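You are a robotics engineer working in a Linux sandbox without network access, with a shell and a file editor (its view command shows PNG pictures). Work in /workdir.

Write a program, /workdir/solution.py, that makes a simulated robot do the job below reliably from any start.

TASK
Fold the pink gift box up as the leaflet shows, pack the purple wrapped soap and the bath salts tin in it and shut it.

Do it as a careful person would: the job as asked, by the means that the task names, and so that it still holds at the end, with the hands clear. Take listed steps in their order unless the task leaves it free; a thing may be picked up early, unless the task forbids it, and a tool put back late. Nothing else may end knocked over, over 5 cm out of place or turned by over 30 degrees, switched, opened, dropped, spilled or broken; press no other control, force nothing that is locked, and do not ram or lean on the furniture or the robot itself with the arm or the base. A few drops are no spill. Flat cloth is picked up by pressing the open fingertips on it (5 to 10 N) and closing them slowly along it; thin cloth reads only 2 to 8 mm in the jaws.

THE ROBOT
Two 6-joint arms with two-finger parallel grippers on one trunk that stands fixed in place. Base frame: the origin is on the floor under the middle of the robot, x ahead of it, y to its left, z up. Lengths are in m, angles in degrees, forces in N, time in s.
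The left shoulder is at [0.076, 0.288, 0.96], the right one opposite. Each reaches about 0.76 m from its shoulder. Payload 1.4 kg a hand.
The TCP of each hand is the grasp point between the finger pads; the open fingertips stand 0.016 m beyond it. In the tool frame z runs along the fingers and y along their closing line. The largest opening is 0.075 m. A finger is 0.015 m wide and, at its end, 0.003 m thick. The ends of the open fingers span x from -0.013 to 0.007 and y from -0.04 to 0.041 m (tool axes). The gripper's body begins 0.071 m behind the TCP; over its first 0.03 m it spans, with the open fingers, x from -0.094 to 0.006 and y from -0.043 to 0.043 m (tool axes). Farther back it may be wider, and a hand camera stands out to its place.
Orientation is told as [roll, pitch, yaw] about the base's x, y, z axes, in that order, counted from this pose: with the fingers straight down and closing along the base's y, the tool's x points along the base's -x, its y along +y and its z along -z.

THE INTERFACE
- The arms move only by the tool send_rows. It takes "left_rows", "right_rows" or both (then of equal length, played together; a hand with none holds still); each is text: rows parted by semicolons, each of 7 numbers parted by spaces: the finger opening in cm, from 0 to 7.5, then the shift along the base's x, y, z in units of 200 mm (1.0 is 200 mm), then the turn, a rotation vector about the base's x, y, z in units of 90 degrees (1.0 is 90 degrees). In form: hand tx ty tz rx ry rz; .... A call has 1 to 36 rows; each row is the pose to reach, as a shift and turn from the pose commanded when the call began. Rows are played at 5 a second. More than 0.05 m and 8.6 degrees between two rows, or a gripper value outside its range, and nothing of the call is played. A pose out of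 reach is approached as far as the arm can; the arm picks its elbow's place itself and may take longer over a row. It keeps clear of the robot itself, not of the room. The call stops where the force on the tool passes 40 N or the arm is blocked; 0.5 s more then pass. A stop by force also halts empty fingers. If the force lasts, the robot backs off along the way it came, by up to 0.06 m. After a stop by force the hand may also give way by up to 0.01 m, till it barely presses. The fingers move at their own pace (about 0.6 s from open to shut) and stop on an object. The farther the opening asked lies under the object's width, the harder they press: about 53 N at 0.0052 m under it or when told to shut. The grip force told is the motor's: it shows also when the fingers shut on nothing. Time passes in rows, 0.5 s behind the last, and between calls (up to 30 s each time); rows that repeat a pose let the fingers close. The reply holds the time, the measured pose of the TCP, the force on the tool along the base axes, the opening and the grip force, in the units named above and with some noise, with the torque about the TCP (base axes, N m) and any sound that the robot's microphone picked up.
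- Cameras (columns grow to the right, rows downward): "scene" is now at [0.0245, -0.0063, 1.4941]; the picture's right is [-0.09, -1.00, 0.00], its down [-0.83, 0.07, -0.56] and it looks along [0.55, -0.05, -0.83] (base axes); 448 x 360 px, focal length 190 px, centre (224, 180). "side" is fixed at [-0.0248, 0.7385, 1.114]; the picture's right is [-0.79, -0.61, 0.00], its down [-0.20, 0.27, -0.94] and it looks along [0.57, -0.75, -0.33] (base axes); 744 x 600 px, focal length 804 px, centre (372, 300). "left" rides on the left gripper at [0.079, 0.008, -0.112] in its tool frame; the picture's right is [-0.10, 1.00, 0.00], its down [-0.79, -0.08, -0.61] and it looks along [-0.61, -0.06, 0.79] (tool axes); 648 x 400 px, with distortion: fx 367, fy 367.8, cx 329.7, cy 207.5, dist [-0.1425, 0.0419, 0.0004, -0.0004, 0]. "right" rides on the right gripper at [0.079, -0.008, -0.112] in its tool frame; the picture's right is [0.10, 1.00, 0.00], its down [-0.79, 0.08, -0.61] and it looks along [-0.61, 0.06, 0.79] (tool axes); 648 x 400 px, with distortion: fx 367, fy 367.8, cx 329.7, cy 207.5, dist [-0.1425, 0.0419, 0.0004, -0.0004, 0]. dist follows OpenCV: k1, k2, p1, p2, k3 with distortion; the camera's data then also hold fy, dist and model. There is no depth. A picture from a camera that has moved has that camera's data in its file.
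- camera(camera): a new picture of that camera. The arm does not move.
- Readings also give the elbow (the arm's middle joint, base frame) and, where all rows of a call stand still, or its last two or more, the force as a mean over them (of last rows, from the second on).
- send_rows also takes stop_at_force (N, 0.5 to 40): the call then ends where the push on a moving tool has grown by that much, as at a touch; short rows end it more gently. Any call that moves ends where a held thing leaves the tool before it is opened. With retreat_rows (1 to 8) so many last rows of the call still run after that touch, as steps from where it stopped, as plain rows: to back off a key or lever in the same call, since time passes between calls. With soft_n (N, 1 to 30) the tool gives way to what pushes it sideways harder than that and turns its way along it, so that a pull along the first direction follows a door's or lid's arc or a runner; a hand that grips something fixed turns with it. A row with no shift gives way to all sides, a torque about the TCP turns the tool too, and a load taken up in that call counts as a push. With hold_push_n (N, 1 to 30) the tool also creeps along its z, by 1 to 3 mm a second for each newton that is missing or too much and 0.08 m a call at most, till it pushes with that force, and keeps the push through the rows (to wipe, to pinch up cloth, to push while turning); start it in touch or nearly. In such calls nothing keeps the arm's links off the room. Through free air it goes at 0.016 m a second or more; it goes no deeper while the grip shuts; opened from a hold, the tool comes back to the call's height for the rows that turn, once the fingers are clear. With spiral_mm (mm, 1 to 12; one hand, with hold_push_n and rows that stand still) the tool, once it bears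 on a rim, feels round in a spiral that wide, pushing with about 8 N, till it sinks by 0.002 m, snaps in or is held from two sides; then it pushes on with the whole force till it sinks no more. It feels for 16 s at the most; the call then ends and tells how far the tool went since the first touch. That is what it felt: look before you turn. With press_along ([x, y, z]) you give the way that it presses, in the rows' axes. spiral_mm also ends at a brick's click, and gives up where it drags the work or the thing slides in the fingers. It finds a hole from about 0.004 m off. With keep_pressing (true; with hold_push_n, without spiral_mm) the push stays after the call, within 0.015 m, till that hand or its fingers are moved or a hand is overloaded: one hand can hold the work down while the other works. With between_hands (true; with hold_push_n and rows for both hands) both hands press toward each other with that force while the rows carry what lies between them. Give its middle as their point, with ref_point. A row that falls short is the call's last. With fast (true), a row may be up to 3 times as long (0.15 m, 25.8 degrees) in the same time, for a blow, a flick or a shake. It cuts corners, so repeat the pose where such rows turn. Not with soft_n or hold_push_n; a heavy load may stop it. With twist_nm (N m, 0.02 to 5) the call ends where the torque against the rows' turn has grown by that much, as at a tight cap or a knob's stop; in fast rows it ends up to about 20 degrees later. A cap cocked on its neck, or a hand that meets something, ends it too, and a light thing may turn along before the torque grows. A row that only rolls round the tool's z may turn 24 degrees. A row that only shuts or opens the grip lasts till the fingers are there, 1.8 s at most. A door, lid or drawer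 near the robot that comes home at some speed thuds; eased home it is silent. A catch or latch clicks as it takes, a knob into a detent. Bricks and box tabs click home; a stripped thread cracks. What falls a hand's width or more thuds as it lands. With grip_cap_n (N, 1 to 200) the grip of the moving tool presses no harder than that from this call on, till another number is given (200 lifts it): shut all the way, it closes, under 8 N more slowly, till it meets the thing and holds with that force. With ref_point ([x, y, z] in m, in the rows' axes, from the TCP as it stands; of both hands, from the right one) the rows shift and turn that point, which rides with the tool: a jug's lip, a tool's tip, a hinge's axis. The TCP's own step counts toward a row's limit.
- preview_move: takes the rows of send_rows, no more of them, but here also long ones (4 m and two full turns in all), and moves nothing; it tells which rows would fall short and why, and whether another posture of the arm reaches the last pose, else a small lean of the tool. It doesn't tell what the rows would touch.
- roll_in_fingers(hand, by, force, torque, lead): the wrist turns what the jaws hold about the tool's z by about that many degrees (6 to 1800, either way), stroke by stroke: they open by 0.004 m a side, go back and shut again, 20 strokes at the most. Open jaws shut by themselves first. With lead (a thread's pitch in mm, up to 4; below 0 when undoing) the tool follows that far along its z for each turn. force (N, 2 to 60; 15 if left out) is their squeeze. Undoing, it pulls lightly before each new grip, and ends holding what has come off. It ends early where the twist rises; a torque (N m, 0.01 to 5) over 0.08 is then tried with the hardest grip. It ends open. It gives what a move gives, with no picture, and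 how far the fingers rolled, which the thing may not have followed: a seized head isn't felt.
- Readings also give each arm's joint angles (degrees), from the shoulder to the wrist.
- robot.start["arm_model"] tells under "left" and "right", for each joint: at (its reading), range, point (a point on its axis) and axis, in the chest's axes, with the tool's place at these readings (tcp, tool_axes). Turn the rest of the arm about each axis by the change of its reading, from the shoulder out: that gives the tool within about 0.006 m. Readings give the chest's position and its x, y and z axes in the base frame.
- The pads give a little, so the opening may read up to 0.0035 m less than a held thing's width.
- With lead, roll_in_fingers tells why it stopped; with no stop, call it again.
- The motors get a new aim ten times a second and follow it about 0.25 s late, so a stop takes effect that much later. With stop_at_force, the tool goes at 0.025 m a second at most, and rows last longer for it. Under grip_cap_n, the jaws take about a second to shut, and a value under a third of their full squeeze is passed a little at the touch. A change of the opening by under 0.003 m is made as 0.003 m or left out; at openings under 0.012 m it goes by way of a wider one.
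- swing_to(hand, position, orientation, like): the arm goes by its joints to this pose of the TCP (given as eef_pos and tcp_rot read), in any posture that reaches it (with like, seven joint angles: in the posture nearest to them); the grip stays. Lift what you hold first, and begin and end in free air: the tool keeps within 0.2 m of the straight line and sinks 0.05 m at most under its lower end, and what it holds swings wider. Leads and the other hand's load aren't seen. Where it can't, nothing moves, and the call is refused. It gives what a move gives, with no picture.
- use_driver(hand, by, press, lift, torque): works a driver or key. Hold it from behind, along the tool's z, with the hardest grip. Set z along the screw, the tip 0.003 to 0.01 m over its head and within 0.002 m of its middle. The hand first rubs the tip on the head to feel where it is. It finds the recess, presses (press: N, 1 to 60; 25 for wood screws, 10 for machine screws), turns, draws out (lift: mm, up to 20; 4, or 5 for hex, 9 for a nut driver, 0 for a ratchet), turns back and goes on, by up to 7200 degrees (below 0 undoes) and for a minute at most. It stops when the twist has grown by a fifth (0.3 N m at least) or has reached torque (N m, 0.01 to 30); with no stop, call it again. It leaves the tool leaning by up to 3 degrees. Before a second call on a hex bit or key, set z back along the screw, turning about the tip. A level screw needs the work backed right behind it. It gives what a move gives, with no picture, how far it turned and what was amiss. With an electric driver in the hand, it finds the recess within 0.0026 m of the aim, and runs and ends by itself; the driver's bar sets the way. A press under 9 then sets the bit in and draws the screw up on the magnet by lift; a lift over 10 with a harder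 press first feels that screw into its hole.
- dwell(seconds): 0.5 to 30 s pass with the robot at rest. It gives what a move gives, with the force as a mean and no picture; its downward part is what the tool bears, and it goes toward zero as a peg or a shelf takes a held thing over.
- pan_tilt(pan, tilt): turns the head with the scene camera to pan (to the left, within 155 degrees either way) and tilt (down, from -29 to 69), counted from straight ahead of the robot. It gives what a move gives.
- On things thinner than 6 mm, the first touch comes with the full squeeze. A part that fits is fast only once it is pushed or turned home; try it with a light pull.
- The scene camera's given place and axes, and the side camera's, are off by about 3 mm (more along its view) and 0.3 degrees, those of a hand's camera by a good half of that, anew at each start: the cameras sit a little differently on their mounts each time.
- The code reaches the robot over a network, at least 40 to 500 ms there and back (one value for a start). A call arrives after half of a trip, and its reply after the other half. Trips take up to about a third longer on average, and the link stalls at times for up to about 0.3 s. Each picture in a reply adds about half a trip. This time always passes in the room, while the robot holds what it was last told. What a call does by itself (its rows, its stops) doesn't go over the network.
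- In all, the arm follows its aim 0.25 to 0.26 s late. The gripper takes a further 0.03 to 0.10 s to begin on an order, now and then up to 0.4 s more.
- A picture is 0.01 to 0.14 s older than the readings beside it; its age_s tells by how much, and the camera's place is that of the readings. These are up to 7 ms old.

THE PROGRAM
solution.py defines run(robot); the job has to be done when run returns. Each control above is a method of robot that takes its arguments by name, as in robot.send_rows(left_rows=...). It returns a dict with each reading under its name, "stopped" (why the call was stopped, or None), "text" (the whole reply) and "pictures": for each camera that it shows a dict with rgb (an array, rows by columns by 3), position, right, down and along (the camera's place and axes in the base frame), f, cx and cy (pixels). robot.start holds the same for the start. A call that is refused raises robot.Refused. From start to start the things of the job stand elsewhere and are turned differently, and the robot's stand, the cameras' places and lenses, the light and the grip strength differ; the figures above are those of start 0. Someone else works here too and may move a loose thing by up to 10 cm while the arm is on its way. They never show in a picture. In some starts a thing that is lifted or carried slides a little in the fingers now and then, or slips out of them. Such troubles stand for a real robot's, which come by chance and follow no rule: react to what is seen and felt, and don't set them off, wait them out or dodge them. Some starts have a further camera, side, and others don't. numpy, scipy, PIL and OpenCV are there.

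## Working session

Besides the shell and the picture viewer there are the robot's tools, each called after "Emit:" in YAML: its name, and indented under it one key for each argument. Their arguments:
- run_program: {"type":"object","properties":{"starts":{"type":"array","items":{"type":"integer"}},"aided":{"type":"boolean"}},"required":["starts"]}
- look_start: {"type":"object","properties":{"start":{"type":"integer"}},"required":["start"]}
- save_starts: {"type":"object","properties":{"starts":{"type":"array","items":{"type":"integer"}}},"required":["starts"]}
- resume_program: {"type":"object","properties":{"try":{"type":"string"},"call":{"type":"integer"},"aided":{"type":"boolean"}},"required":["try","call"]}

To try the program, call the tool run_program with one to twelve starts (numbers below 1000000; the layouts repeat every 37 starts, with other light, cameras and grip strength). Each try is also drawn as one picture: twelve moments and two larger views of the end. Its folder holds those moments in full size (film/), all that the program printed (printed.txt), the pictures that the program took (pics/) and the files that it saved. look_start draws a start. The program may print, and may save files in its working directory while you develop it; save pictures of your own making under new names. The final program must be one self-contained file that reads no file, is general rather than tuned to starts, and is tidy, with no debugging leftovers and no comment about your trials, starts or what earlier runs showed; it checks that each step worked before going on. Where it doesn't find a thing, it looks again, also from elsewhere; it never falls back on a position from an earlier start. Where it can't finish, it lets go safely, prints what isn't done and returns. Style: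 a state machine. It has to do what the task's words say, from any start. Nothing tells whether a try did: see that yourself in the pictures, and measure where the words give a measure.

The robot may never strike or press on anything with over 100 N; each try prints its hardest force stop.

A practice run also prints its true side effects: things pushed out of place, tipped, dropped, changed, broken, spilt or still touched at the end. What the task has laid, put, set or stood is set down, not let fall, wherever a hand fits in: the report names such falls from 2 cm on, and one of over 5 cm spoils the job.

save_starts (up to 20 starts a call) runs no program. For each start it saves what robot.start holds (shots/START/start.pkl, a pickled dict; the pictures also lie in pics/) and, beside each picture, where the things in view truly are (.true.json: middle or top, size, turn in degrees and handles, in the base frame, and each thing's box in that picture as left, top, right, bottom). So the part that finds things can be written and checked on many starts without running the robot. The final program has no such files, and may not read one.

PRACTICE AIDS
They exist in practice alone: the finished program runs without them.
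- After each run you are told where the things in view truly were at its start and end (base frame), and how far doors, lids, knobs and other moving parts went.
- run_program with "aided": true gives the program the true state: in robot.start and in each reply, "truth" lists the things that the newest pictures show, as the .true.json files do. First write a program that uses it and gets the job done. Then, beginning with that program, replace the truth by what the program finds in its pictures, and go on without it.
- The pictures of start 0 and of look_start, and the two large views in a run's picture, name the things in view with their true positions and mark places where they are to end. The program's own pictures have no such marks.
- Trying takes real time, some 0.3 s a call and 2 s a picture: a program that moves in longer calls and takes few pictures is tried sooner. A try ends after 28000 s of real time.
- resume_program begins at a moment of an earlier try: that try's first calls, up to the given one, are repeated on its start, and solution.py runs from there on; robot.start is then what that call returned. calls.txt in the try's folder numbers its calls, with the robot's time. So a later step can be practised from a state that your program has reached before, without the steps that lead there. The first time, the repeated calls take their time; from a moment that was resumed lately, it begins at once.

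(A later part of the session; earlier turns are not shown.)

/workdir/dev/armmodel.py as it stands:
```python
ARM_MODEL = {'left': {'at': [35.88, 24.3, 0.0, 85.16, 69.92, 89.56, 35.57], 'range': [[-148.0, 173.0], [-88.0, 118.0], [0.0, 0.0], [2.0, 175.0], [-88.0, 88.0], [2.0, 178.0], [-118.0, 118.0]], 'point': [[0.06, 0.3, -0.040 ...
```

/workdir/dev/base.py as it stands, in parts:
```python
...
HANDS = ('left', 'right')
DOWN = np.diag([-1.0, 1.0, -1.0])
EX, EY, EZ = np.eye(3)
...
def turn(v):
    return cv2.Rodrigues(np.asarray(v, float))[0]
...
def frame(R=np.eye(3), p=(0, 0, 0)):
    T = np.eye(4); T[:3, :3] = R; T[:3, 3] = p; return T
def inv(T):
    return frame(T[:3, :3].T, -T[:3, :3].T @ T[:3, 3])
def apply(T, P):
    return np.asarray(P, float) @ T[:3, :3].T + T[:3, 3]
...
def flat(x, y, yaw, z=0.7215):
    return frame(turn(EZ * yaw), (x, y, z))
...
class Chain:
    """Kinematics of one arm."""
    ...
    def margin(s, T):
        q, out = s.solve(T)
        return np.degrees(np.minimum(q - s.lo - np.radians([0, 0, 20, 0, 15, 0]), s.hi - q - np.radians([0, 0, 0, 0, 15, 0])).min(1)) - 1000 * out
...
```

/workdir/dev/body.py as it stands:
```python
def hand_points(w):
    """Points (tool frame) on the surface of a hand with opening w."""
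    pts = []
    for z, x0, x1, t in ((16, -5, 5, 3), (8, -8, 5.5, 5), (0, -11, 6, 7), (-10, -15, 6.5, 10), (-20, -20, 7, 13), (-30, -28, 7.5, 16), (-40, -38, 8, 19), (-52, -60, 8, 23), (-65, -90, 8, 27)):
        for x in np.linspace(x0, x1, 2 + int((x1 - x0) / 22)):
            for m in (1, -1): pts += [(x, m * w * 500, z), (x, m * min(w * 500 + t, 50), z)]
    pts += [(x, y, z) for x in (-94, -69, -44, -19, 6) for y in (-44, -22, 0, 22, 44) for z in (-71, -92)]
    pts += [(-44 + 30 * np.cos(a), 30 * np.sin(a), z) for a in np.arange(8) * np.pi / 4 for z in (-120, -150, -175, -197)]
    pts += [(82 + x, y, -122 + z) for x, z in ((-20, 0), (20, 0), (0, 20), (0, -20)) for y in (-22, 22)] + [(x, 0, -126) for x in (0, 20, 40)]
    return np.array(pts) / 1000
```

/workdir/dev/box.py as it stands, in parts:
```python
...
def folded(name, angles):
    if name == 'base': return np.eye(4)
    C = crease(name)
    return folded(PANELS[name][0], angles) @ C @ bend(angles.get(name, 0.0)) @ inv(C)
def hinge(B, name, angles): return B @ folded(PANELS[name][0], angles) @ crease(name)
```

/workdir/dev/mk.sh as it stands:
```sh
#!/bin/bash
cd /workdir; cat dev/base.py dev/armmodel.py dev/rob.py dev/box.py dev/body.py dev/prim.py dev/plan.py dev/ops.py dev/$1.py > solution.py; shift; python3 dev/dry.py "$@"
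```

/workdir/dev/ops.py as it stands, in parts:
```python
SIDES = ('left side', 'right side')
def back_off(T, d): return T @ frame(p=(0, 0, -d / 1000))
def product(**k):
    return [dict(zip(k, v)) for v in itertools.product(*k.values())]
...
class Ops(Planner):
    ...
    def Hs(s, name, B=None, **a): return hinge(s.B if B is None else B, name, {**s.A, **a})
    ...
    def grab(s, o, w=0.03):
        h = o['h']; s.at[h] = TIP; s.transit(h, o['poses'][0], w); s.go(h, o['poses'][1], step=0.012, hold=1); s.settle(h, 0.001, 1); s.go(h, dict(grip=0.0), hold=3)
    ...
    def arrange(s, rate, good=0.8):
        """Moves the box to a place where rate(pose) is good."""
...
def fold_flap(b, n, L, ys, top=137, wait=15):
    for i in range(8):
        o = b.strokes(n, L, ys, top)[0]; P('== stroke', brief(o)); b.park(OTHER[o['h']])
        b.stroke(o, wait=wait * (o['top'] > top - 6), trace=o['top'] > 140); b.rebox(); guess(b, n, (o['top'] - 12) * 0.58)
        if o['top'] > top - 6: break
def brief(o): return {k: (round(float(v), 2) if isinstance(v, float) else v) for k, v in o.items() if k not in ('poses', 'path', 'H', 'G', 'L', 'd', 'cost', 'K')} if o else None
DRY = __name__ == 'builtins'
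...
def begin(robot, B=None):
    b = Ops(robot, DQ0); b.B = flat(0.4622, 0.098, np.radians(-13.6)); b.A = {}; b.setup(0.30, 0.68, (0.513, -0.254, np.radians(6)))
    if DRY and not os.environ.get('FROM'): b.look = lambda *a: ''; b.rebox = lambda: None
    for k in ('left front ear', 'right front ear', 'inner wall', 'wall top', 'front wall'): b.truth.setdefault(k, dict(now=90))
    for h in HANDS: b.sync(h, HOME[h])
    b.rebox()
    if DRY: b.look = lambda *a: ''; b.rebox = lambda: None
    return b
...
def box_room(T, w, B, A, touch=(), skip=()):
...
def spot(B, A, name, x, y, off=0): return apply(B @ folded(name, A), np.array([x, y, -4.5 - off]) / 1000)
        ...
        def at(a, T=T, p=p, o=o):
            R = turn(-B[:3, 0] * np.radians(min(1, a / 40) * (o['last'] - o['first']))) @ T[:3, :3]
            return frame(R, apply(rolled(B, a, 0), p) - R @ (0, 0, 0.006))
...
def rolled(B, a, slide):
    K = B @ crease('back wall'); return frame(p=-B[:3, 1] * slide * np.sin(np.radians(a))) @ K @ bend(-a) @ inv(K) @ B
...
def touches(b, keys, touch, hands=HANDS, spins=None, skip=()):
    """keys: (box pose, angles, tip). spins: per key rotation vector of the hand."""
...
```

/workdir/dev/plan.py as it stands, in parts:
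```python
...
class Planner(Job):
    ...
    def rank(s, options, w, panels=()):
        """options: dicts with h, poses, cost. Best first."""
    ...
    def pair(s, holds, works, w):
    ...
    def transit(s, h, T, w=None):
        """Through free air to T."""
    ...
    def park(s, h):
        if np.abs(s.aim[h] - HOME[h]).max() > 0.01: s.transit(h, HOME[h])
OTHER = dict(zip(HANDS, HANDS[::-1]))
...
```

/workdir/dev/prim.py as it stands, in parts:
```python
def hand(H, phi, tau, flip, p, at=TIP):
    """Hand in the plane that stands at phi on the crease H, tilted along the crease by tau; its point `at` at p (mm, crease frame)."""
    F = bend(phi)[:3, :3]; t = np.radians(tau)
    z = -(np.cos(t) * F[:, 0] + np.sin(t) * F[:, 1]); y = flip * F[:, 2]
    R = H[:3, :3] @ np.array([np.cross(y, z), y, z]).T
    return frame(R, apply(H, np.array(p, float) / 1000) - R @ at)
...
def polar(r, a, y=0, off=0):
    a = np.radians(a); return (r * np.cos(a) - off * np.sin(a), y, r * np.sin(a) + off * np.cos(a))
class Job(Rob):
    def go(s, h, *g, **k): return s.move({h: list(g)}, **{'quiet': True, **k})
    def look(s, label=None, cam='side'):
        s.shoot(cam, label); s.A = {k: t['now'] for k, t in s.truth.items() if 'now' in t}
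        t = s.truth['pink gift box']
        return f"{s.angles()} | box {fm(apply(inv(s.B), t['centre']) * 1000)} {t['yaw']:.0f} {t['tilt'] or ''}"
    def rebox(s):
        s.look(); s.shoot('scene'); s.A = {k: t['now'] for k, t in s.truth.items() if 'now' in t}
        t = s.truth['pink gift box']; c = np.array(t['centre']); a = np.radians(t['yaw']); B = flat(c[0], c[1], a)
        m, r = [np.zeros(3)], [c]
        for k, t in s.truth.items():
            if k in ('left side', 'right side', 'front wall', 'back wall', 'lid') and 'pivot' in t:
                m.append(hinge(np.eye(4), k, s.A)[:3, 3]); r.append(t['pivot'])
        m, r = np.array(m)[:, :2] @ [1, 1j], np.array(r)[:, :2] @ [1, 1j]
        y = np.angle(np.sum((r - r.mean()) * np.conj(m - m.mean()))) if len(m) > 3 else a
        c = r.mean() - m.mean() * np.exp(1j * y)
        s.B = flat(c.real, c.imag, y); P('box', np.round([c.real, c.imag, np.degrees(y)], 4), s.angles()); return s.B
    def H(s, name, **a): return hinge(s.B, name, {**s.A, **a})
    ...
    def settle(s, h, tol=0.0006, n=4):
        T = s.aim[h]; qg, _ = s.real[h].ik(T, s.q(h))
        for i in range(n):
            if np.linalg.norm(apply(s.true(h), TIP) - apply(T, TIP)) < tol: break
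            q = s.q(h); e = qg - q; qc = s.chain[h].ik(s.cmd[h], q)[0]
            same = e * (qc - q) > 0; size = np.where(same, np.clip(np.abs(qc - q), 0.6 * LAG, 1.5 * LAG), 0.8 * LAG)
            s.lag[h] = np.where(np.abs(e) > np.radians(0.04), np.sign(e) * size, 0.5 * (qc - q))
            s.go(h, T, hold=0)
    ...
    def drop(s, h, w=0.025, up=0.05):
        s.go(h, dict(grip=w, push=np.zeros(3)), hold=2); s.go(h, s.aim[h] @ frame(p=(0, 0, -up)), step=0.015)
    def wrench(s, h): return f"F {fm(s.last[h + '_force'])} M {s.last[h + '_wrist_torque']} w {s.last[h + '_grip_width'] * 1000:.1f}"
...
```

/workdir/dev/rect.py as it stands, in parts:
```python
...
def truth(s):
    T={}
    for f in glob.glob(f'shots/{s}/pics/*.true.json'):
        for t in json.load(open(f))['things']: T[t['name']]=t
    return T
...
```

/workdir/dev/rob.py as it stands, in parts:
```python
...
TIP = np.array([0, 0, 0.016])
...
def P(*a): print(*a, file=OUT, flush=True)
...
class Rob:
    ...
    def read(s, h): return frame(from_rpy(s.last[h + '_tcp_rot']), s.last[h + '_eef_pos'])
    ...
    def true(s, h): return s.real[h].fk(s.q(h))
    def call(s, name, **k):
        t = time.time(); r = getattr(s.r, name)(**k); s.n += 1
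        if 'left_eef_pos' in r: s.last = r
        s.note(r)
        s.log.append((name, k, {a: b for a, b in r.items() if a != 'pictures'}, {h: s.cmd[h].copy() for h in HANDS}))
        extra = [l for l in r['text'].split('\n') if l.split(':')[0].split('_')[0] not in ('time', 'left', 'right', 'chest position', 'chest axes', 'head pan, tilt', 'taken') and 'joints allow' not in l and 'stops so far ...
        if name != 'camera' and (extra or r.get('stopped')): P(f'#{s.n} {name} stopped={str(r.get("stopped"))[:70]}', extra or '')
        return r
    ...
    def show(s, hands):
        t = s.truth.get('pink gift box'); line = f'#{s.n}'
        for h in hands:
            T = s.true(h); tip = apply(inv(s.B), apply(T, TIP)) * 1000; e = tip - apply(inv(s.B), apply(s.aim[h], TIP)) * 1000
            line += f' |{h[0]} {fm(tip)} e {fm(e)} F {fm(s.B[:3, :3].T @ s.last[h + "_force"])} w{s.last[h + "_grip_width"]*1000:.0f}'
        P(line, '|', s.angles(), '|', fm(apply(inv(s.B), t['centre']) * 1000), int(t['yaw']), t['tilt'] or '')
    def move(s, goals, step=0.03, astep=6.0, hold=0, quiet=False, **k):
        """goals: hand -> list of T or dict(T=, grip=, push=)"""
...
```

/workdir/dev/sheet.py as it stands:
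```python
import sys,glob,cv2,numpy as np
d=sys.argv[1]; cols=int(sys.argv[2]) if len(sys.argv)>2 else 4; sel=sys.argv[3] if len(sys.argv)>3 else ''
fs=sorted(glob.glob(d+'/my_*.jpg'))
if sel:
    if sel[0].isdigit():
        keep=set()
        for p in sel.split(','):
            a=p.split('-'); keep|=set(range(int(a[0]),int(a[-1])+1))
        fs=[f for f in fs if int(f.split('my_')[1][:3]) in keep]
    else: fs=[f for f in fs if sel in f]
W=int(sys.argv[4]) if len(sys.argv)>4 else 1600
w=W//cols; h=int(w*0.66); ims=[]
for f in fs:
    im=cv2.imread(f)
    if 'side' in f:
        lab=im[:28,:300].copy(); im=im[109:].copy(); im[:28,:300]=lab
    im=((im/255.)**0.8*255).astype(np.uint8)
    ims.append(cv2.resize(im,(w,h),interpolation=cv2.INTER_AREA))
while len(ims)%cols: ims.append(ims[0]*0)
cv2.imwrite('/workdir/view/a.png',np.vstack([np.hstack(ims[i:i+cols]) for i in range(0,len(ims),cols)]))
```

```bash
cd /workdir; tail -1 runs/050_start0/calls.txt | cut -c1-100; python3 - <<'EOF'
s=open('dev/prim.py').read()
s=s.replace("""        m, r = [np.zeros(3)], [c]
""","""        tilt = t['tilt'] if t['tilt'] > 3 else 0; B0 = rolled(np.eye(4), tilt, 0)
        m, r = [B0[:3, 3]], [c]
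""").replace("m.append(hinge(np.eye(4), k, s.A)[:3, 3])","m.append(hinge(B0, k, s.A)[:3, 3])").replace("s.B = flat(c.real, c.imag, y); P(","s.tilt = tilt; s.F = flat(c.real, c.imag, y); s.B = s.F @ B0\n        if tilt: s.A.update({'back wall': tilt, 'lid': 0})\n        P(")
open('dev/prim.py','w').write(s)
EOF
cat >> dev/ops.py <<'EOF'
def set_down(b):
    opts = product(name=SIDES, h=HANDS, flip=(1, -1), lean=(-40, -30, -20, -10), y=(-10, 10))
    for o in opts:
        G = lambda B: hand(b.Hs(o['name'], B), 90, o['lean'] * np.sign(b.Hs(o['name'], B)[:3, 1] @ B[:3, 1]), o['flip'], polar(32, 90, o['y']))
        Ts = [G(rolled(b.F, a, 0)) for a in np.linspace(b.tilt, 0, 5)]; o.update(poses=[back_off(Ts[0], 45), *Ts, back_off(Ts[-1], 45)], cost=abs(o['lean'] + 20) / 200)
        o['cost'] += max(0, 1 - min(box_room(T[None], 0.025, B, b.A, skip=(o['name'],))[0] for T, B in ((Ts[0], b.B), (Ts[-1], b.F))))
    o = b.rank(opts, 0.025)[0]; P('== set down', brief(o)); h = o['h']; assert o['room'] > 0
    b.park(OTHER[h]); b.grab(o, 0.025); b.go(h, *o['poses'][2:-1], astep=3, hold=1); b.drop(h, 0.025); b.B = b.F; b.rebox()
def pack(b, name, width, spot_, yaws):
    t = b.truth[name]; c = np.array(t['centre']); opts = product(h=HANDS, yaw=yaws(np.radians(t['yaw'])), end=(0, np.pi), lean=(0, 15))
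    for o in opts:
        R = turn(EZ * o['yaw']) @ DOWN; L = turn(R[:, 1] * np.radians(o['lean'])) @ R; T = frame(L, c + EZ * -0.003 - L @ TIP)
        W = b.B[:3, :3] @ turn(EZ * o['end']) @ DOWN @ R.T; p = apply(b.B, (*spot_, 0.0015 + t['size'][2] / 2 + 0.001)); U = frame(W, p - W @ c) @ T; up = frame(p=EZ * 0.085)
        o.update(poses=[up @ T, T, up @ T, up @ U, U], cost=o['lean'] / 100)
    b.things, keep = b.things[:1], b.things; o = b.rank(opts, width + 0.012)[0]; b.things = keep; P('== pack', name, brief(o)); h = o['h']; assert o['room'] > 0; ps = o['poses']
    b.park(OTHER[h]); b.at[h] = TIP; b.transit(h, ps[0], 0.075); b.go(h, ps[1], step=0.012, hold=1); b.settle(h); b.go(h, dict(grip=0.0), hold=6, grip_cap_n=15); P(b.wrench(h))
    b.go(h, ps[2], step=0.015); b.transit(h, ps[3]); P(b.wrench(h)); b.go(h, ps[4], step=0.01, hold=1); b.show([h]); b.go(h, dict(grip=width + 0.01), hold=3, grip_cap_n=200); b.go(h, ps[3]); P(b.look('packed'), b.truth[name])
EOF
cat > dev/e38.py <<'EOF'
def work(robot):
    b = begin(robot)
    fold_flap(b, 'lid flap', 42.4, (-20, 0, 20), 108)
    set_down(b)
    if DRY: b.A['back wall'] = 42
    pack(b, 'purple wrapped soap', 0.052, (0, -0.025), lambda a: (a, a + np.pi))
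    b.park('left'); b.park('right'); b.rebox(); b.look('end')
EOF
FROM=050_start0:40 dev/mk.sh e38; python3 - <<'EOF'
import json
d=json.load(open('/workdir/shots/0/pics/000_scene.true.json'))
for t in (d if isinstance(d,list) else d['things']):
    if 'gift box ' not in t['name'] or 'inside' in t['name']: print(t)
EOF
```

```text
618 1128.4 s camera
{'name': 'pink gift box', 'centre': [0.462, 0.098, 0.721], 'size': [0.163, 0.143, 0.003], 'yaw': -14.0, 'tilt': 0, 'foot_top_z': [0.72, 0.723], 'box': [173, 182, 211, 215]}
{'name': 'purple wrapped soap', 'centre': [0.556, -0.25, 0.734], 'size': [0.084, 0.052, 0.02], 'yaw': -80.0, 'tilt': 0, 'foot_top_z': [0.724, 0.744], 'box': [253, 166, 273, 180]}
{'name': 'pink gift box inside', 'top': [0.463, 0.1, 0.723], 'size': [0.136, 0.106], 'yaw': -14.0}
{'name': 'bath salts tin', 'centre': [0.47, -0.258, 0.734], 'size': [0.056, 0.056, 0.021], 'yaw': -84.0, 'tilt': 0, 'foot_top_z': [0.724, 0.745], 'box': [263, 181, 275, 193]}Traceback (most recent call last):
  File "/workdir/dev/dry.py", line 44, in <module>
    f = Fake(st); g['run'](f); g['OUT'].close()
                  ~~~~~~~~^^^
  File "solution.py", line 638, in run
    try: work(robot)
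         ~~~~^^^^^^^
  File "solution.py", line 784, in work
    pack(b, 'purple wrapped soap', 0.052, (0, -0.025), lambda a: (a, a + np.pi))
    ~~~~^^^^^^^^^^^^^^^^^^^^^^^^^^^^^^^^^^^^^^^^^^^^^^^^^^^^^^^^^^^^^^^^^^^^^^^^
  File "solution.py", line 776, in pack
    b.things, keep = b.things[:1], b.things; o = b.rank(opts, width + 0.012)[0]; b.things = keep; P('== pack', name, brief(o)); h = o['h']; assert o['room'] > 0; ps = o['poses']
                                                                                                                                                   ^^^^^^^^^^^^^
AssertionError
```

```bash
cd /workdir; cat > /tmp/items.py <<'EOF'
import json,glob,numpy as np
exec(open('/workdir/dev/base.py').read()); exec(open('/workdir/dev/armmodel.py').read())
c=Chain(ARM_MODEL['right'],np.array([0,0,.96]))
for s in range(37):
    tr={}
    for f in glob.glob(f'/workdir/shots/{s}/pics/*.true.json'):
        d=json.load(open(f))
        for t in (d if isinstance(d,list) else d['things']): tr[t['name']]=t
    so,ti,bx=tr.get('purple wrapped soap'),tr.get('bath salts tin'),tr.get('pink gift box')
    f=lambda t: f"({t['centre'][0]:.2f},{t['centre'][1]:5.2f}) r={np.hypot(t['centre'][0]-.06,t['centre'][1]+.3):.3f} yaw={t['yaw']:4.0f}" if t else '-'
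    print(s,'soap',f(so),'tin',f(ti)[:20],'box',bx and (bx['centre'][:2],bx['yaw']))
for lean in (0,5,10,15,20,30,45):
    r=np.arange(0.4,0.75,0.005); R=turn(-EY*np.radians(lean))@DOWN
    m=c.margin(np.array([frame(R,np.array([0.06+x,-0.3,0.729])-R@[0,0,.016]) for x in r]))
    m2=c.margin(np.array([frame(R,np.array([0.06+x,-0.3,0.79])-R@[0,0,.016]) for x in r]))
    print(lean, r[m>5].max().round(3), r[m>-15].max().round(3), r[m2>5].max().round(3))
EOF
python3 /tmp/items.py
```

```text
0 soap (0.56,-0.25) r=0.499 yaw= -80 tin (0.47,-0.26) r=0.412 box ([0.462, 0.098], -14.0)
1 soap (0.51,-0.19) r=0.459 yaw= -75 tin (0.42,-0.20) r=0.374 box ([0.469, 0.245], 168.0)
2 soap (0.49,-0.14) r=0.459 yaw= -78 tin (0.41,-0.15) r=0.375 box ([0.426, 0.262], -176.0)
3 soap (0.50,-0.15) r=0.465 yaw= -99 tin (0.42,-0.13) r=0.395 box ([0.397, 0.243], -148.0)
4 soap (0.59,-0.25) r=0.531 yaw= -79 tin (0.50,-0.26) r=0.445 box ([0.511, 0.112], 147.0)
5 soap (0.56,-0.32) r=0.502 yaw= -93 tin (0.48,-0.31) r=0.417 box ([0.488, 0.076], 163.0)
6 soap (0.44,-0.21) r=0.389 yaw= -82 tin (0.35,-0.22) r=0.304 box ([0.35, 0.246], -150.0)
7 soap (0.58,-0.19) r=0.533 yaw= -67 tin (0.50,-0.22) r=0.448 box ([0.501, 0.246], 33.0)
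8 soap (0.44,-0.16) r=0.405 yaw= -92 tin (0.36,-0.15) r=0.330 box ([0.332, 0.26], 175.0)
9 soap (0.49,-0.21) r=0.438 yaw= -83 tin (0.40,-0.22) r=0.353 box ([0.447, 0.222], 172.0)
10 soap (0.49,-0.20) r=0.445 yaw= -88 tin (0.41,-0.20) r=0.363 box ([0.478, 0.181], -180.0)
11 soap (0.55,-0.17) r=0.505 yaw=-109 tin (0.47,-0.13) r=0.440 box ([0.421, 0.273], -4.0)
12 soap (0.51,-0.18) r=0.462 yaw= -73 tin (0.42,-0.20) r=0.376 box ([0.416, 0.267], 2.0)
13 soap (0.51,-0.12) r=0.485 yaw= -94 tin (0.42,-0.11) r=0.412 box ([0.429, 0.266], -167.0)
14 soap (0.60,-0.26) r=0.546 yaw= -85 tin (0.52,-0.26) r=0.460 box ([0.472, 0.175], 174.0)
15 soap (0.56,-0.26) r=0.497 yaw= -93 tin (0.47,-0.25) r=0.413 box ([0.486, 0.102], 145.0)
16 soap (0.60,-0.20) r=0.546 yaw= -91 tin (0.51,-0.20) r=0.465 box ([0.48, 0.195], 162.0)
17 soap (0.46,-0.21) r=0.407 yaw= -83 tin (0.37,-0.21) r=0.323 box ([0.41, 0.244], 15.0)
18 soap (0.45,-0.26) r=0.394 yaw= -82 tin (0.37,-0.27) r=0.309 box ([0.357, 0.158], -160.0)
19 soap (0.60,-0.20) r=0.545 yaw= -85 tin (0.51,-0.20) r=0.461 box ([0.472, 0.23], 172.0)
20 soap (0.64,-0.16) r=0.601 yaw= -78 tin (0.56,-0.17) r=0.515 box ([0.552, 0.21], 143.0)
21 soap (0.44,-0.25) r=0.379 yaw= -92 tin (0.35,-0.24) r=0.297 box ([0.448, 0.183], 160.0)
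22 soap (0.49,-0.29) r=0.435 yaw= -71 tin (0.41,-0.31) r=0.352 box ([0.475, 0.044], 29.0)
23 soap (0.48,-0.08) r=0.476 yaw= -59 tin (0.41,-0.12) r=0.390 box ([0.449, 0.321], -9.0)
24 soap (0.46,-0.16) r=0.423 yaw= -92 tin (0.37,-0.15) r=0.348 box ([0.419, 0.221], 165.0)
25 soap (0.54,-0.24) r=0.483 yaw= -79 tin (0.45,-0.25) r=0.397 box ([0.482, 0.136], 141.0)
26 soap (0.56,-0.27) r=0.496 yaw=-106 tin (0.47,-0.24) r=0.418 box ([0.467, 0.191], 148.0)
27 soap (0.60,-0.12) r=0.569 yaw= -96 tin (0.51,-0.10) r=0.496 box ([0.494, 0.259], 162.0)
28 soap (0.61,-0.24) r=0.549 yaw= -78 tin (0.52,-0.26) r=0.463 box ([0.495, 0.133], 169.0)
29 soap (0.48,-0.19) r=0.439 yaw= -81 tin (0.40,-0.20) r=0.354 box ([0.398, 0.248], -160.0)
30 soap (0.53,-0.18) r=0.488 yaw=-107 tin (0.45,-0.15) r=0.420 box ([0.452, 0.229], -163.0)
31 soap (0.45,-0.21) r=0.399 yaw= -92 tin (0.36,-0.20) r=0.319 box ([0.372, 0.163], 6.0)
32 soap (0.49,-0.24) r=0.433 yaw= -81 tin (0.40,-0.25) r=0.347 box ([0.381, 0.14], 161.0)
33 soap (0.59,-0.21) r=0.533 yaw= -89 tin (0.50,-0.21) r=0.450 box ([0.528, 0.173], -173.0)
34 soap (0.54,-0.10) r=0.524 yaw= -82 tin (0.46,-0.10) r=0.443 box ([0.474, 0.274], -174.0)
35 soap (0.61,-0.30) r=0.548 yaw= -89 tin (0.52,-0.30) r=0.462 box ([0.553, 0.113], 153.0)
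36 soap (0.48,-0.22) r=0.429 yaw=-100 tin (0.40,-0.20) r=0.353 box ([0.491, 0.209], -17.0)
0 0.485 0.495 0.48
5 0.51 0.52 0.5
10 0.53 0.54 0.525
15 0.555 0.565 0.545
20 0.575 0.585 0.57
30 0.62 0.63 0.615
45 0.68 0.69 0.68
```

```bash
cd /workdir; python3 - <<'EOF'
s=open('dev/ops.py').read()
i=s.index('def pack(')
s=s[:i]+'''def pack(b, name, width, spot_, yaws, ends):
    t = b.truth[name]; c = np.array(t['centre']); opts = product(h=HANDS, yaw=yaws(np.radians(t['yaw'])), end=ends, lean=(0, -6, 6, -12, 12))
    for o in opts:
        R = turn(EZ * o['yaw']) @ DOWN; L = turn(R[:, 0] * np.radians(o['lean'])) @ R; T = frame(L, c + EZ * (-0.007 + width / 2 * abs(np.sin(np.radians(o['lean'])))) - L @ TIP)
        G = inv(T) @ frame(L @ R.T @ turn(EZ * o['yaw']), c); U = b.B @ frame(turn(EZ * o['end']), (*spot_, 0.0015 + t['size'][2] / 2 + 0.001)) @ inv(G); up = frame(p=EZ * 0.07)
        o.update(poses=[frame(p=EZ * 0.04) @ back_off(T, 20), T, up @ back_off(T, 20), up @ U, U], cost=abs(o['lean']) / 30)
    b.things, keep = b.things[:1], b.things; o = b.rank(opts, width + 0.012)[0]; b.things = keep; P('== pack', name, brief(o)); h = o['h']; assert o['room'] > 0; ps = o['poses']
    b.park(OTHER[h]); b.at[h] = TIP; b.transit(h, ps[0], 0.07); b.go(h, ps[1], step=0.012, hold=1); b.settle(h); b.go(h, dict(grip=0.0), hold=6, grip_cap_n=15); P(b.wrench(h))
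    b.go(h, ps[2], step=0.015); b.transit(h, ps[3]); P(b.wrench(h)); b.go(h, ps[4], step=0.01, hold=1); b.show([h]); b.go(h, dict(grip=width + 0.01), hold=3, grip_cap_n=200); b.go(h, ps[3]); P(b.look('packed'), b.truth[name])
'''
open('dev/ops.py','w').write(s)
EOF
cat > dev/e38.py <<'EOF'
def work(robot):
    b = begin(robot)
    fold_flap(b, 'lid flap', 42.4, (-20, 0, 20), 108)
    set_down(b)
    if DRY: b.A['back wall'] = 42
    pack(b, 'purple wrapped soap', 0.052, (-0.028, 0.005), lambda a: (a, a + np.pi), (np.pi / 2, -np.pi / 2))
    pack(b, 'bath salts tin', 0.056, (0.036, 0.005), lambda a: np.arange(12) * np.pi / 6, (0, np.pi))
    b.park('left'); b.park('right'); b.rebox(); b.look('end')
EOF
FROM=050_start0:40 dev/mk.sh e38
```

```text
Traceback (most recent call last):
  File "/workdir/dev/dry.py", line 44, in <module>
    f = Fake(st); g['run'](f); g['OUT'].close()
                  ~~~~~~~~^^^
  File "solution.py", line 638, in run
    try: work(robot)
         ~~~~^^^^^^^
  File "solution.py", line 785, in work
    pack(b, 'bath salts tin', 0.056, (0.036, 0.005), lambda a: np.arange(12) * np.pi / 6, (0, np.pi))
    ~~~~^^^^^^^^^^^^^^^^^^^^^^^^^^^^^^^^^^^^^^^^^^^^^^^^^^^^^^^^^^^^^^^^^^^^^^^^^^^^^^^^^^^^^^^^^^^^^
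  File "solution.py", line 776, in pack
    b.things, keep = b.things[:1], b.things; o = b.rank(opts, width + 0.012)[0]; b.things = keep; P('== pack', name, brief(o)); h = o['h']; assert o['room'] > 0; ps = o['poses']
                                                                                                                                                   ^^^^^^^^^^^^^
AssertionError
```

```bash
cd /workdir; grep == /tmp/dry/out.txt
```

```text
== stroke {'h': 'left', 'flip': -1, 'tau': 15, 'y': 0, 'lean': 35, 'a0': 31.3, 'top': 95.3, 'room': 2.77, 'score': 0.48}
== stroke {'h': 'left', 'flip': -1, 'tau': 15, 'y': 0, 'lean': 35, 'a0': 48.31, 'top': 108.0, 'room': 2.8, 'score': 0.99}
== set down {'name': 'left side', 'h': 'left', 'flip': 1, 'lean': -10, 'y': -10, 'room': 1.88, 'score': 1.04}
== pack purple wrapped soap {'h': 'right', 'yaw': -1.4, 'end': -1.57, 'lean': 0, 'room': 0.12, 'score': 0.12}
== pack bath salts tin {'h': 'right', 'yaw': 0.0, 'end': 3.14, 'lean': 0, 'room': -3.2, 'score': -3.36}
```

```bash
cd /workdir; python3 - <<'EOF'
s=open('dev/ops.py').read()
s=s.replace("def pack(b, name, width, spot_, yaws, ends):\n","def packs(b, B, name, width, spot_, yaws, ends):\n").replace("U = b.B @ frame(turn(EZ * o['end'])","U = B @ frame(turn(EZ * o['end'])")
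s=s.replace("b.things = keep; P('== pack'","b.things = keep; return o\ndef pack(b, name, width, *a):\n    o = packs(b, b.B, name, width, *a); P('== pack'")
open('dev/ops.py','w').write(s)
EOF
cat > dev/e38.py <<'EOF'
def work(robot):
    b = begin(robot)
    fold_flap(b, 'lid flap', 42.4, (-20, 0, 20), 108)
    set_down(b)
    if DRY: b.A['back wall'] = 42
    items = [('purple wrapped soap', 0.052, (-0.028, 0.005), lambda a: (a, a + np.pi), (np.pi / 2, -np.pi / 2)), ('bath salts tin', 0.056, (0.036, 0.005), lambda a: np.arange(12) * np.pi / 6, (0, np.pi))]
    b.arrange(lambda B: min(packs(b, B, *i)['score'] for i in items), 0.6)
    for i in items: pack(b, *i)
    b.park('left'); b.park('right'); b.rebox(); b.look('end')
EOF
FROM=050_start0:40 dev/mk.sh e38
```

```text
== stroke {'h': 'left', 'flip': -1, 'tau': 15, 'y': 0, 'lean': 35, 'a0': 31.3, 'top': 95.3, 'room': 2.77, 'score': 0.48}
== stroke {'h': 'left', 'flip': -1, 'tau': 15, 'y': 0, 'lean': 35, 'a0': 48.31, 'top': 108.0, 'room': 2.8, 'score': 0.99}
== set down {'name': 'left side', 'h': 'left', 'flip': 1, 'lean': -10, 'y': -10, 'room': 1.88, 'score': 1.04}
== arrange 0.78 [0.41 0.  ] -3.0 {'name': 'right side', 'h': 'left', 'flip': -1, 'tau': 20, 'y': 0, 'room': 2.55, 'score': 0.99}
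== pack purple wrapped soap {'h': 'right', 'yaw': 1.75, 'end': 1.57, 'lean': 0, 'room': 1.82, 'score': 1.09}
== pack bath salts tin {'h': 'right', 'yaw': 0.0, 'end': 0, 'lean': 0, 'room': 0.74, 'score': 0.78}
rows 417
```

Emit:
resume_program:
  try: "050_start0"
  call: 618
  aided: true

```text
start 0: the program ran to its end; ended at 1298 s after 78 calls; force stops 0; side effects: wj tin was dropped, not set down; bath salts tin was let fall 7 cm into its place; picture: runs/051_start0/film.png
truly, at the start (base frame, m): pink gift box middle [0.462, 0.098, 0.721], turned -14.0 degrees; purple wrapped soap middle [0.556, -0.25, 0.734], turned -80.0 degrees; pink gift box inside top [0.463, 0.1, 0.723], turned -14.0 degrees; bath salts tin middle [0.47, -0.258, 0.734], turned -84.0 degrees; pink gift box left side middle [0.358, 0.124, 0.721], turned to -0.0 degrees (shut 90.0, open 0.0); pink gift box left front ear middle [0.335, 0.029, 0.721], turned to -0.0 degrees (shut 90.0, open 0.0); pink gift box front wall middle [0.439, 0.004, 0.721], turned to -0.0 degrees (shut 90.0, open 0.0); pink gift box left back ear middle [0.381, 0.218, 0.721], turned to 0.0 degrees (shut 90.0, open 0.0); pink gift box wall top middle [0.432, -0.024, 0.721], turned to -0.0 degrees (shut 90.0, open 0.0); pink gift box inner wall middle [0.426, -0.052, 0.721], turned to -0.0 degrees (shut 90.0, open 0.0); pink gift box back wall middle [0.485, 0.193, 0.721], turned to -0.0 degrees (shut 90.0, open 0.0); pink gift box right side middle [0.566, 0.073, 0.721], turned to -0.0 degrees (shut 90.0, open 0.0); pink gift box right front ear middle [0.543, -0.021, 0.721], turned to -0.0 degrees (shut 90.0, open 0.0); pink gift box left lid wing middle [0.414, 0.308, 0.721],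 turned to 0.0 degrees (shut 90.0, open 0.0); pink gift box lid middle [0.507, 0.282, 0.721], turned to 0.0 degrees (shut 90.0, open 0.0); pink gift box right back ear middle [0.589, 0.167, 0.721], turned to 0.0 degrees (shut 90.0, open 0.0)
truly, at the end (base frame, m): pink gift box middle [0.411, 0.0, 0.721], turned -11.0 degrees; purple wrapped soap middle [0.382, 0.01, 0.733], turned -101.0 degrees; pink gift box inside top [0.411, 0.002, 0.723], turned -11.0 degrees; bath salts tin middle [0.45, -0.003, 0.733], turned -92.0 degrees; pink gift box lid flap middle [0.451, 0.208, 0.86], turned to 53.3 degrees (shut 90.0, open 0.0); pink gift box left lid wing middle [0.366, 0.165, 0.812], turned to 95.6 degrees (shut 90.0, open 0.0); pink gift box lid middle [0.442, 0.16, 0.795], turned to 5.3 degrees (shut 90.0, open 0.0); black soap tray middle [0.513, -0.254, 0.724], turned -84.0 degrees; pink gift box right lid wing middle [0.516, 0.135, 0.812], turned to 88.5 degrees (shut 90.0, open 0.0); pink gift box left back ear middle [0.372, 0.08, 0.748], turned to 84.9 degrees (shut 90.0, open 0.0); pink gift box wall top middle [0.398, -0.067, 0.773], turned to 82.7 degrees (shut 90.0, open 0.0); pink gift box back wall middle [0.429, 0.091, 0.737], turned to 36.0 degrees (shut 90.0, open 0.0); pink gift box front wall middle [0.397, -0.07, 0.747], turned to 89.5 degrees (shut 90.0, open 0.0); pink gift box inner wall middle [0.399, -0.063, 0.748], turned to 96.4 degrees (shut 90.0, open 0.0)
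truly, parts that move: pink gift box left side turns from 90 (shut) to 0 (open) degrees: -0 at the start, -0 to 89.3 on the way, 88.8 at the end; pink gift box left front ear turns from 90 (shut) to 0 (open) degrees: -0 at the start, -0 to -0 on the way, -0 at the end; pink gift box front wall turns from 90 (shut) to 0 (open) degrees: -0 at the start, -0 to 90.5 on the way, 89.5 at the end; pink gift box left back ear turns from 90 (shut) to 0 (open) degrees: 0 at the start, 0 to 89.5 on the way, 84.9 at the end; pink gift box wall top turns from 90 (shut) to 0 (open) degrees: -0 at the start, -0 to 90.3 on the way, 82.7 at the end; pink gift box inner wall turns from 90 (shut) to 0 (open) degrees: -0 at the start, -0 to 96.4 on the way, 96.4 at the end; pink gift box back wall turns from 90 (shut) to 0 (open) degrees: -0 at the start, -0 to 88.8 on the way, 36 at the end; pink gift box right side turns from 90 (shut) to 0 (open) degrees: -0 at the start, -0 to 89.3 on the way, 88.8 at the end
```

```bash
cd /workdir; d=$(ls -d runs/* | tail -1); echo $d; tail -1 $d/calls.txt; cat $d/out.txt | tail -n +3 | sed 's/fw=.*lid/../; s/rbe=.*wt/wt/' | cut -c1-260; python3 dev/sheet.py $d 3 '' 1400
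```

```text
runs/051_start0
696 1298.0 s camera
box [ 0.4569  0.0497 12.0878] bw=40 ..=4 lf=31 wt=83
== stroke {'h': 'left', 'flip': -1, 'tau': 15, 'y': 0, 'lean': 35, 'a0': 31.3, 'top': 95.3, 'room': 2.77, 'score': 0.48}
down [-29.3   0.9   0.4] [45.3  0.9 -1.6]
squeeze [-26.2   1.2   0.3] [35.2  1.3 -1.6] 5.6
lift [95.3 28.6 44.9] [-27.3   0.6   0.5] [ 5.2  0.8 18. ] 0.037 0.0 bw=39 ..=4 lf=97 wt=83 | box 0,-2,7 12 43
free bw=39 ..=4 lf=49 wt=83 | box 0,1,-11 12 32
box [ 0.457   0.0499 12.1141] bw=39 ..=4 lf=49 wt=83
== stroke {'h': 'left', 'flip': -1, 'tau': 15, 'y': 0, 'lean': 35, 'a0': 48.8, 'top': 108.0, 'room': 2.8, 'score': 0.99}
down [-38.3  -2.    0.6] [35.2 -2.  -1.5]
squeeze [-38.1  -1.8   0.5] [30.2 -2.  -1.5] 3.4
lift [108.   28.   43.1] [-40.1  -2.3   0.5] [-2.7 -1.9 20.1] 0.0422 0.0 bw=38 ..=3 lf=105 wt=83 | box 0,-1,10 12 42
free bw=38 ..=4 lf=62 wt=83 | box 0,2,-18 12 22
box [ 0.4573  0.0498 12.2722] bw=36 ..=4 lf=62 wt=83
== set down {'name': 'left side', 'h': 'right', 'flip': -1, 'lean': -20, 'y': 10, 'room': 1.5, 'score': 1.07}
box [ 0.424   0.161  18.6473] bw=36 ..=5 lf=53 wt=83
== arrange 1.07 [0.41 0.  ] -11.0 {'name': 'right side', 'h': 'left', 'flip': -1, 'tau': 20, 'y': 0, 'room': 2.38, 'score': 0.99}
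box [  0.4109   0.0004 -10.979 ] bw=36 ..=5 lf=53 wt=83
== pack purple wrapped soap {'h': 'right', 'yaw': 1.75, 'end': 1.57, 'lean': 0, 'room': 1.82, 'score': 1.09}
F 1,0,2 M [0.08, -0.02, -0.03] w 51.8
F 4,3,-1 M [-0.02, 0.0, -0.02] w 51.8
#57 |r -32,4,1 e -4,-1,-4 F -2,-4,1 w52 | bw=36 ..=5 lf=53 wt=83 | 0,0,-1 -11 
bw=36 ..=5 lf=53 wt=83 | box 0,0,-1 -11  {'name': 'purple wrapped soap', 'centre': [0.382, 0.01, 0.733], 'size': [0.084, 0.052, 0.02], 'yaw': -101.0, 'tilt': 0, 'foot_top_z': [0.723, 0.743]}
== pack bath salts tin {'h': 'right', 'yaw': 0.0, 'end': 0, 'lean': 0, 'room': 1.33, 'score': 1.07}
F 2,0,2 M [-0.02, 0.06, 0.02] w 54.5
#69 send_rows stopped=stopped in row 17 (right hand): the held thing left the tool; the comm 
F 2,2,0 M [-0.05, 0.01, -0.02] w 37.6
#70 |r 35,5,21 e -1,0,15 F -1,-3,6 w0 | bw=36 ..=5 lf=53 wt=83 | 0,0,-1 -11 
bw=36 ..=5 lf=53 wt=83 | box 0,0,-1 -11  {'name': 'bath salts tin', 'centre': [0.45, -0.003, 0.733], 'size': [0.056, 0.056, 0.021], 'yaw': -92.0, 'tilt': 0, 'foot_top_z': [0.723, 0.744]}
#74 |r 37,6,78 e 1,1,2 F -5,-6,0 w66 | bw=36 ..=5 lf=53 wt=83 | 0,0,-1 -11 
box [  0.4109   0.0004 -10.979 ] bw=36 ..=5 lf=53 wt=83
```

View /workdir/view/a.png

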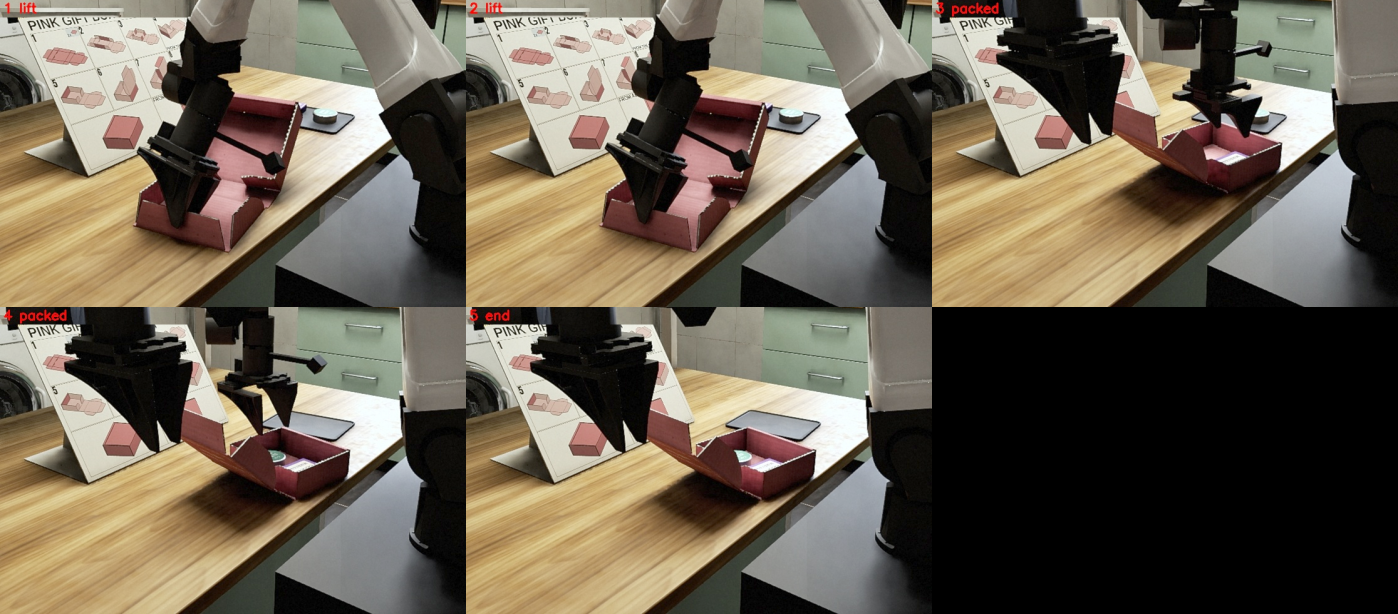

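```bash
cd /workdir; python3 - <<'EOF'
import pickle
log=pickle.load(open('runs/051_start0/log.pkl','rb'))
for i,(n,k,r,c) in enumerate(log):
    if 60<=i<=70 and n!='camera': print(i+1,n,r['time'],r['right_eef_pos'],r['right_tcp_rot'],r['right_grip_width'],r['right_grip_force'],{a:b for a,b in k.items() if 'rows' not in a}, r['stopped'], [l for l in r['text'].split('\n') if 'heard' in l])
EOF
```

```text
61 send_rows 1268.3 [0.4697, -0.2577, 0.8003] [0.3, -0.2, 0.3] 0.07 0.0 {} None []
62 send_rows 1270.1 [0.4672, -0.257, 0.7394] [0.3, 0.3, 0.1] 0.07 0.1 {} None []
63 send_rows 1271.0 [0.4679, -0.2566, 0.7404] [0.5, 0.2, 0.4] 0.07 0.1 {} None []
64 send_rows 1271.8 [0.4696, -0.2567, 0.7408] [0.6, -0.1, 0.4] 0.07 0.0 {} None []
65 send_rows 1272.7 [0.471, -0.257, 0.7427] [0.7, -0.2, 0.5] 0.07 0.1 {} None []
66 send_rows 1273.5 [0.4719, -0.2559, 0.7411] [0.5, -0.5, 0.5] 0.07 0.1 {} None []
67 send_rows 1276.6 [0.4701, -0.2567, 0.7394] [0.3, -0.3, 0.3] 0.0545 13.4 {'grip_cap_n': 15} None []
68 send_rows 1278.5 [0.4692, -0.2589, 0.8293] [0.2, 0.3, 0.3] 0.0545 12.0 {} None []
69 send_rows 1283.4 [0.4466, 0.0007, 0.8164] [1.2, 0.3, -10.6] 0.0376 0.0 {} stopped in row 17 (right hand): the held thing left the tool; the commanded pose is now the measured one []
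70 send_rows 1285.8 [0.4446, 0.0018, 0.7605] [1.1, 0.3, -10.5] 0.0 16.3 {} None []
71 send_rows 1288.1 [0.445, 0.0012, 0.7621] [1.1, 0.4, -10.6] 0.066 0.0 {'grip_cap_n': 200} None []
```

```bash
cd /workdir; cat >> dev/ops.py <<'EOF'
def close_plan(b, B):
    w0, l0, f0 = (b.A[k] for k in ('back wall', 'lid', 'lid flap')); S = lambda w, l, f=f0: {'back wall': w, 'lid': l, 'lid flap': f}
    corner = lambda A, d: apply(B @ folded('lid', A), (0, 0.2556, -0.0015)) + B[:3, :3] @ [0, d, -0.015]
    on = lambda A, y: (B, A, spot(B, A, 'lid', 0, 122.7 + y)); A0, A1 = S(w0, l0), S((w0 + 72) / 2, (l0 + 18) / 2)
    lid = [(B, A0, corner(A0, 0.035)), (B, A0, corner(A0, 0.006)), (B, A1, corner(A1, 0.006)), on(S(72, 18), 110), on(S(86, 22), 70), on(S(91, 30), 34), on(S(91, 47), 34), on(S(91, 63), 34), on(S(91, 75, 106), 34)]
    at = lambda A, off=0: (B, A, spot(B, A, 'lid flap', 0, 255.6 + 26, off)); p = lambda y, z: apply(B, (0, y / 1000, z / 1000)); A2 = S(90, 63)
    flap = [(B, A0, p(-100, 60)), (B, A2, p(-77, 42)), (B, A2, p(-112, 55)), (B, A2, p(-105, 110)), at(A2, 8), at(A2), at(S(90, 63, 85)), at(S(90, 64, 114)), at(S(90, 71, 112)), at(S(90, 75, 107))]
    ws = touches(b, flap, ('lid flap', 'front wall', 'wall top'))
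    if ws[0]['room'] < 0.2: return -9, None, None
    hs = touches(b, lid, ('lid', 'lid flap'), hands=[OTHER[ws[0]['h']]])
    return b.pair(hs, ws, 0.0)
EOF
cat > dev/e39.py <<'EOF'
def work(robot):
    b = begin(robot)
    for k in SIDES: b.A.setdefault(k, 89)
    b.arrange(lambda B: close_plan(b, B)[0], 1.2); sc, a, o = close_plan(b, b.B); P('==', sc, brief(a), brief(o)); g, h = a['h'], o['h']; L, F = a['poses'], o['poses']
    b.at[h] = b.at[g] = TIP; Y = b.B[:3, 1]
    def note(s): b.show([g, h]); P(s, b.look(s))
    b.transit(h, F[0], 0.0); b.go(h, F[1], step=0.01); b.transit(g, L[0], 0.0); b.go(g, L[1], step=0.01); note('ready')
    for i, push in ((2, -Y), (3, -1.5 * Y), (4, -2 * Y), (5, -2.5 * Y - EZ), (6, -2 * Y - 2.5 * EZ), (7, -1.5 * Y - 4 * EZ)):
        b.go(g, dict(T=L[i], push=push), step=0.008, hold=1); note(f'L{i}')
    b.go(h, *F[2:6], step=0.012); note('F5')
    b.go(h, dict(T=F[6], push=2 * Y), dict(T=F[7], push=4.5 * Y), step=0.005, hold=1); note('F7')
    mid = frame(p=(L[8][:3, 3] - L[7][:3, 3]) * 0.65) @ L[7]
    b.move({h: [F[8]], g: [mid]}, step=0.004, hold=1, quiet=True); note('F8')
    b.move({h: [F[9]], g: [L[8]]}, step=0.004, hold=1, quiet=True); note('F9')
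    up = lambda T, y, z: frame(p=Y * y / 1000 + EZ * z / 1000) @ T
    b.go(h, dict(push=0 * EZ), up(F[9], -15, 10), up(F[9], -10, 45), step=0.012); note('off')
    b.go(h, up(F[9], 20, 40), step=0.012); b.go(g, dict(push=0 * EZ), up(L[8], 20, 40)); note('top')
    b.go(h, dict(T=up(F[9], 18, 15), push=-2 * EZ), step=0.005); note('p1')
    b.go(h, dict(T=up(F[9], 18, -3), push=-10 * EZ), step=0.005, hold=2); note('p2'); b.call('dwell', seconds=15)
    b.go(h, dict(push=0 * EZ), up(F[9], 0, 50)); note('free'); b.park(h); b.park(g); b.call('dwell', seconds=20); note('end')
EOF
FROM=051_start0:78 dev/mk.sh e39
```

```text
== 1.1530889446790829 {'h': 'left', 'lean': np.int64(14), 'room': 0.98, 'score': 0.98} {'h': 'right', 'lean': np.int64(40), 'room': 0.29, 'score': 0.17}
rows 213
```

Emit:
resume_program:
  try: "051_start0"
  call: 696
  aided: true

```text
start 0: the program ran to its end; ended at 1397 s after 45 calls; force stops 0; side effects: none; picture: runs/052_start0/film.png
truly, at the start (base frame, m): pink gift box middle [0.462, 0.098, 0.721], turned -14.0 degrees; purple wrapped soap middle [0.556, -0.25, 0.734], turned -80.0 degrees; pink gift box inside top [0.463, 0.1, 0.723], turned -14.0 degrees; bath salts tin middle [0.47, -0.258, 0.734], turned -84.0 degrees; pink gift box left side middle [0.358, 0.124, 0.721], turned to -0.0 degrees (shut 90.0, open 0.0); pink gift box left front ear middle [0.335, 0.029, 0.721], turned to -0.0 degrees (shut 90.0, open 0.0); pink gift box front wall middle [0.439, 0.004, 0.721], turned to -0.0 degrees (shut 90.0, open 0.0); pink gift box left back ear middle [0.381, 0.218, 0.721], turned to 0.0 degrees (shut 90.0, open 0.0); pink gift box wall top middle [0.432, -0.024, 0.721], turned to -0.0 degrees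 (shut 90.0, open 0.0); pink gift box inner wall middle [0.426, -0.052, 0.721], turned to -0.0 degrees (shut 90.0, open 0.0); pink gift box back wall middle [0.485, 0.193, 0.721], turned to -0.0 degrees (shut 90.0, open 0.0); pink gift box right side middle [0.566, 0.073, 0.721], turned to -0.0 degrees (shut 90.0, open 0.0); pink gift box right front ear middle [0.543, -0.021, 0.721], turned to -0.0 degrees (shut 90.0, open 0.0); pink gift box left lid wing middle [0.414, 0.308, 0.721], turned to 0.0 degrees (shut 90.0, open 0.0); pink gift box lid middle [0.507, 0.282, 0.721], turned to 0.0 degrees (shut 90.0, open 0.0); pink gift box right back ear middle [0.589, 0.167, 0.721], turned to 0.0 degrees (shut 90.0, open 0.0)
truly, at the end (base frame, m): pink gift box middle [0.413, 0.012, 0.721], turned -11.0 degrees; purple wrapped soap middle [0.384, 0.021, 0.733], turned -101.0 degrees; pink gift box inside top [0.413, 0.013, 0.723], turned -11.0 degrees; bath salts tin middle [0.445, 0.009, 0.733], turned -95.0 degrees; black soap tray middle [0.513, -0.254, 0.724], turned -84.0 degrees; pink gift box left lid wing middle [0.352, 0.089, 0.822], turned to 94.9 degrees (shut 90.0, open 0.0); pink gift box lid middle [0.429, 0.093, 0.825], turned to 56.2 degrees (shut 90.0, open 0.0); pink gift box lid flap middle [0.424, 0.067, 0.908], turned to -1.8 degrees (shut 90.0, open 0.0); pink gift box left back ear middle [0.374, 0.091, 0.747], turned to 86.7 degrees (shut 90.0, open 0.0); pink gift box back wall middle [0.43, 0.097, 0.742], turned to 51.7 degrees (shut 90.0, open 0.0); pink gift box wall top middle [0.4, -0.056, 0.773], turned to 82.7 degrees (shut 90.0, open 0.0); pink gift box front wall middle [0.399, -0.059, 0.747], turned to 89.5 degrees (shut 90.0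, open 0.0); pink gift box inner wall middle [0.401, -0.052, 0.748], turned to 96.4 degrees (shut 90.0, open 0.0); pink gift box right lid wing middle [0.502, 0.059, 0.822], turned to 88.1 degrees (shut 90.0, open 0.0); pink gift box right back ear middle [0.479, 0.07, 0.747], turned to 86.7 degrees (shut 90.0, open 0.0); pink gift box left side middle [0.333, 0.028, 0.747], turned to 89.2 degrees (shut 90.0, open 0.0)
truly, parts that move: pink gift box left side turns from 90 (shut) to 0 (open) degrees: -0 at the start, -0 to 89.2 on the way, 89.2 at the end; pink gift box left front ear turns from 90 (shut) to 0 (open) degrees: -0 at the start, -0 to -0 on the way, -0 at the end; pink gift box front wall turns from 90 (shut) to 0 (open) degrees: -0 at the start, -0 to 89.5 on the way, 89.5 at the end; pink gift box left back ear turns from 90 (shut) to 0 (open) degrees: 0 at the start, 0 to 90.1 on the way, 86.7 at the end; pink gift box wall top turns from 90 (shut) to 0 (open) degrees: -0 at the start, -0 to 82.7 on the way, 82.7 at the end; pink gift box inner wall turns from 90 (shut) to 0 (open) degrees: -0 at the start, -0 to 96.4 on the way, 96.4 at the end; pink gift box back wall turns from 90 (shut) to 0 (open) degrees: -0 at the start, -0 to 90.5 on the way, 51.7 at the end; pink gift box right side turns from 90 (shut) to 0 (open) degrees: -0 at the start, -0 to 89.2 on the way, 89.2 at the end
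```

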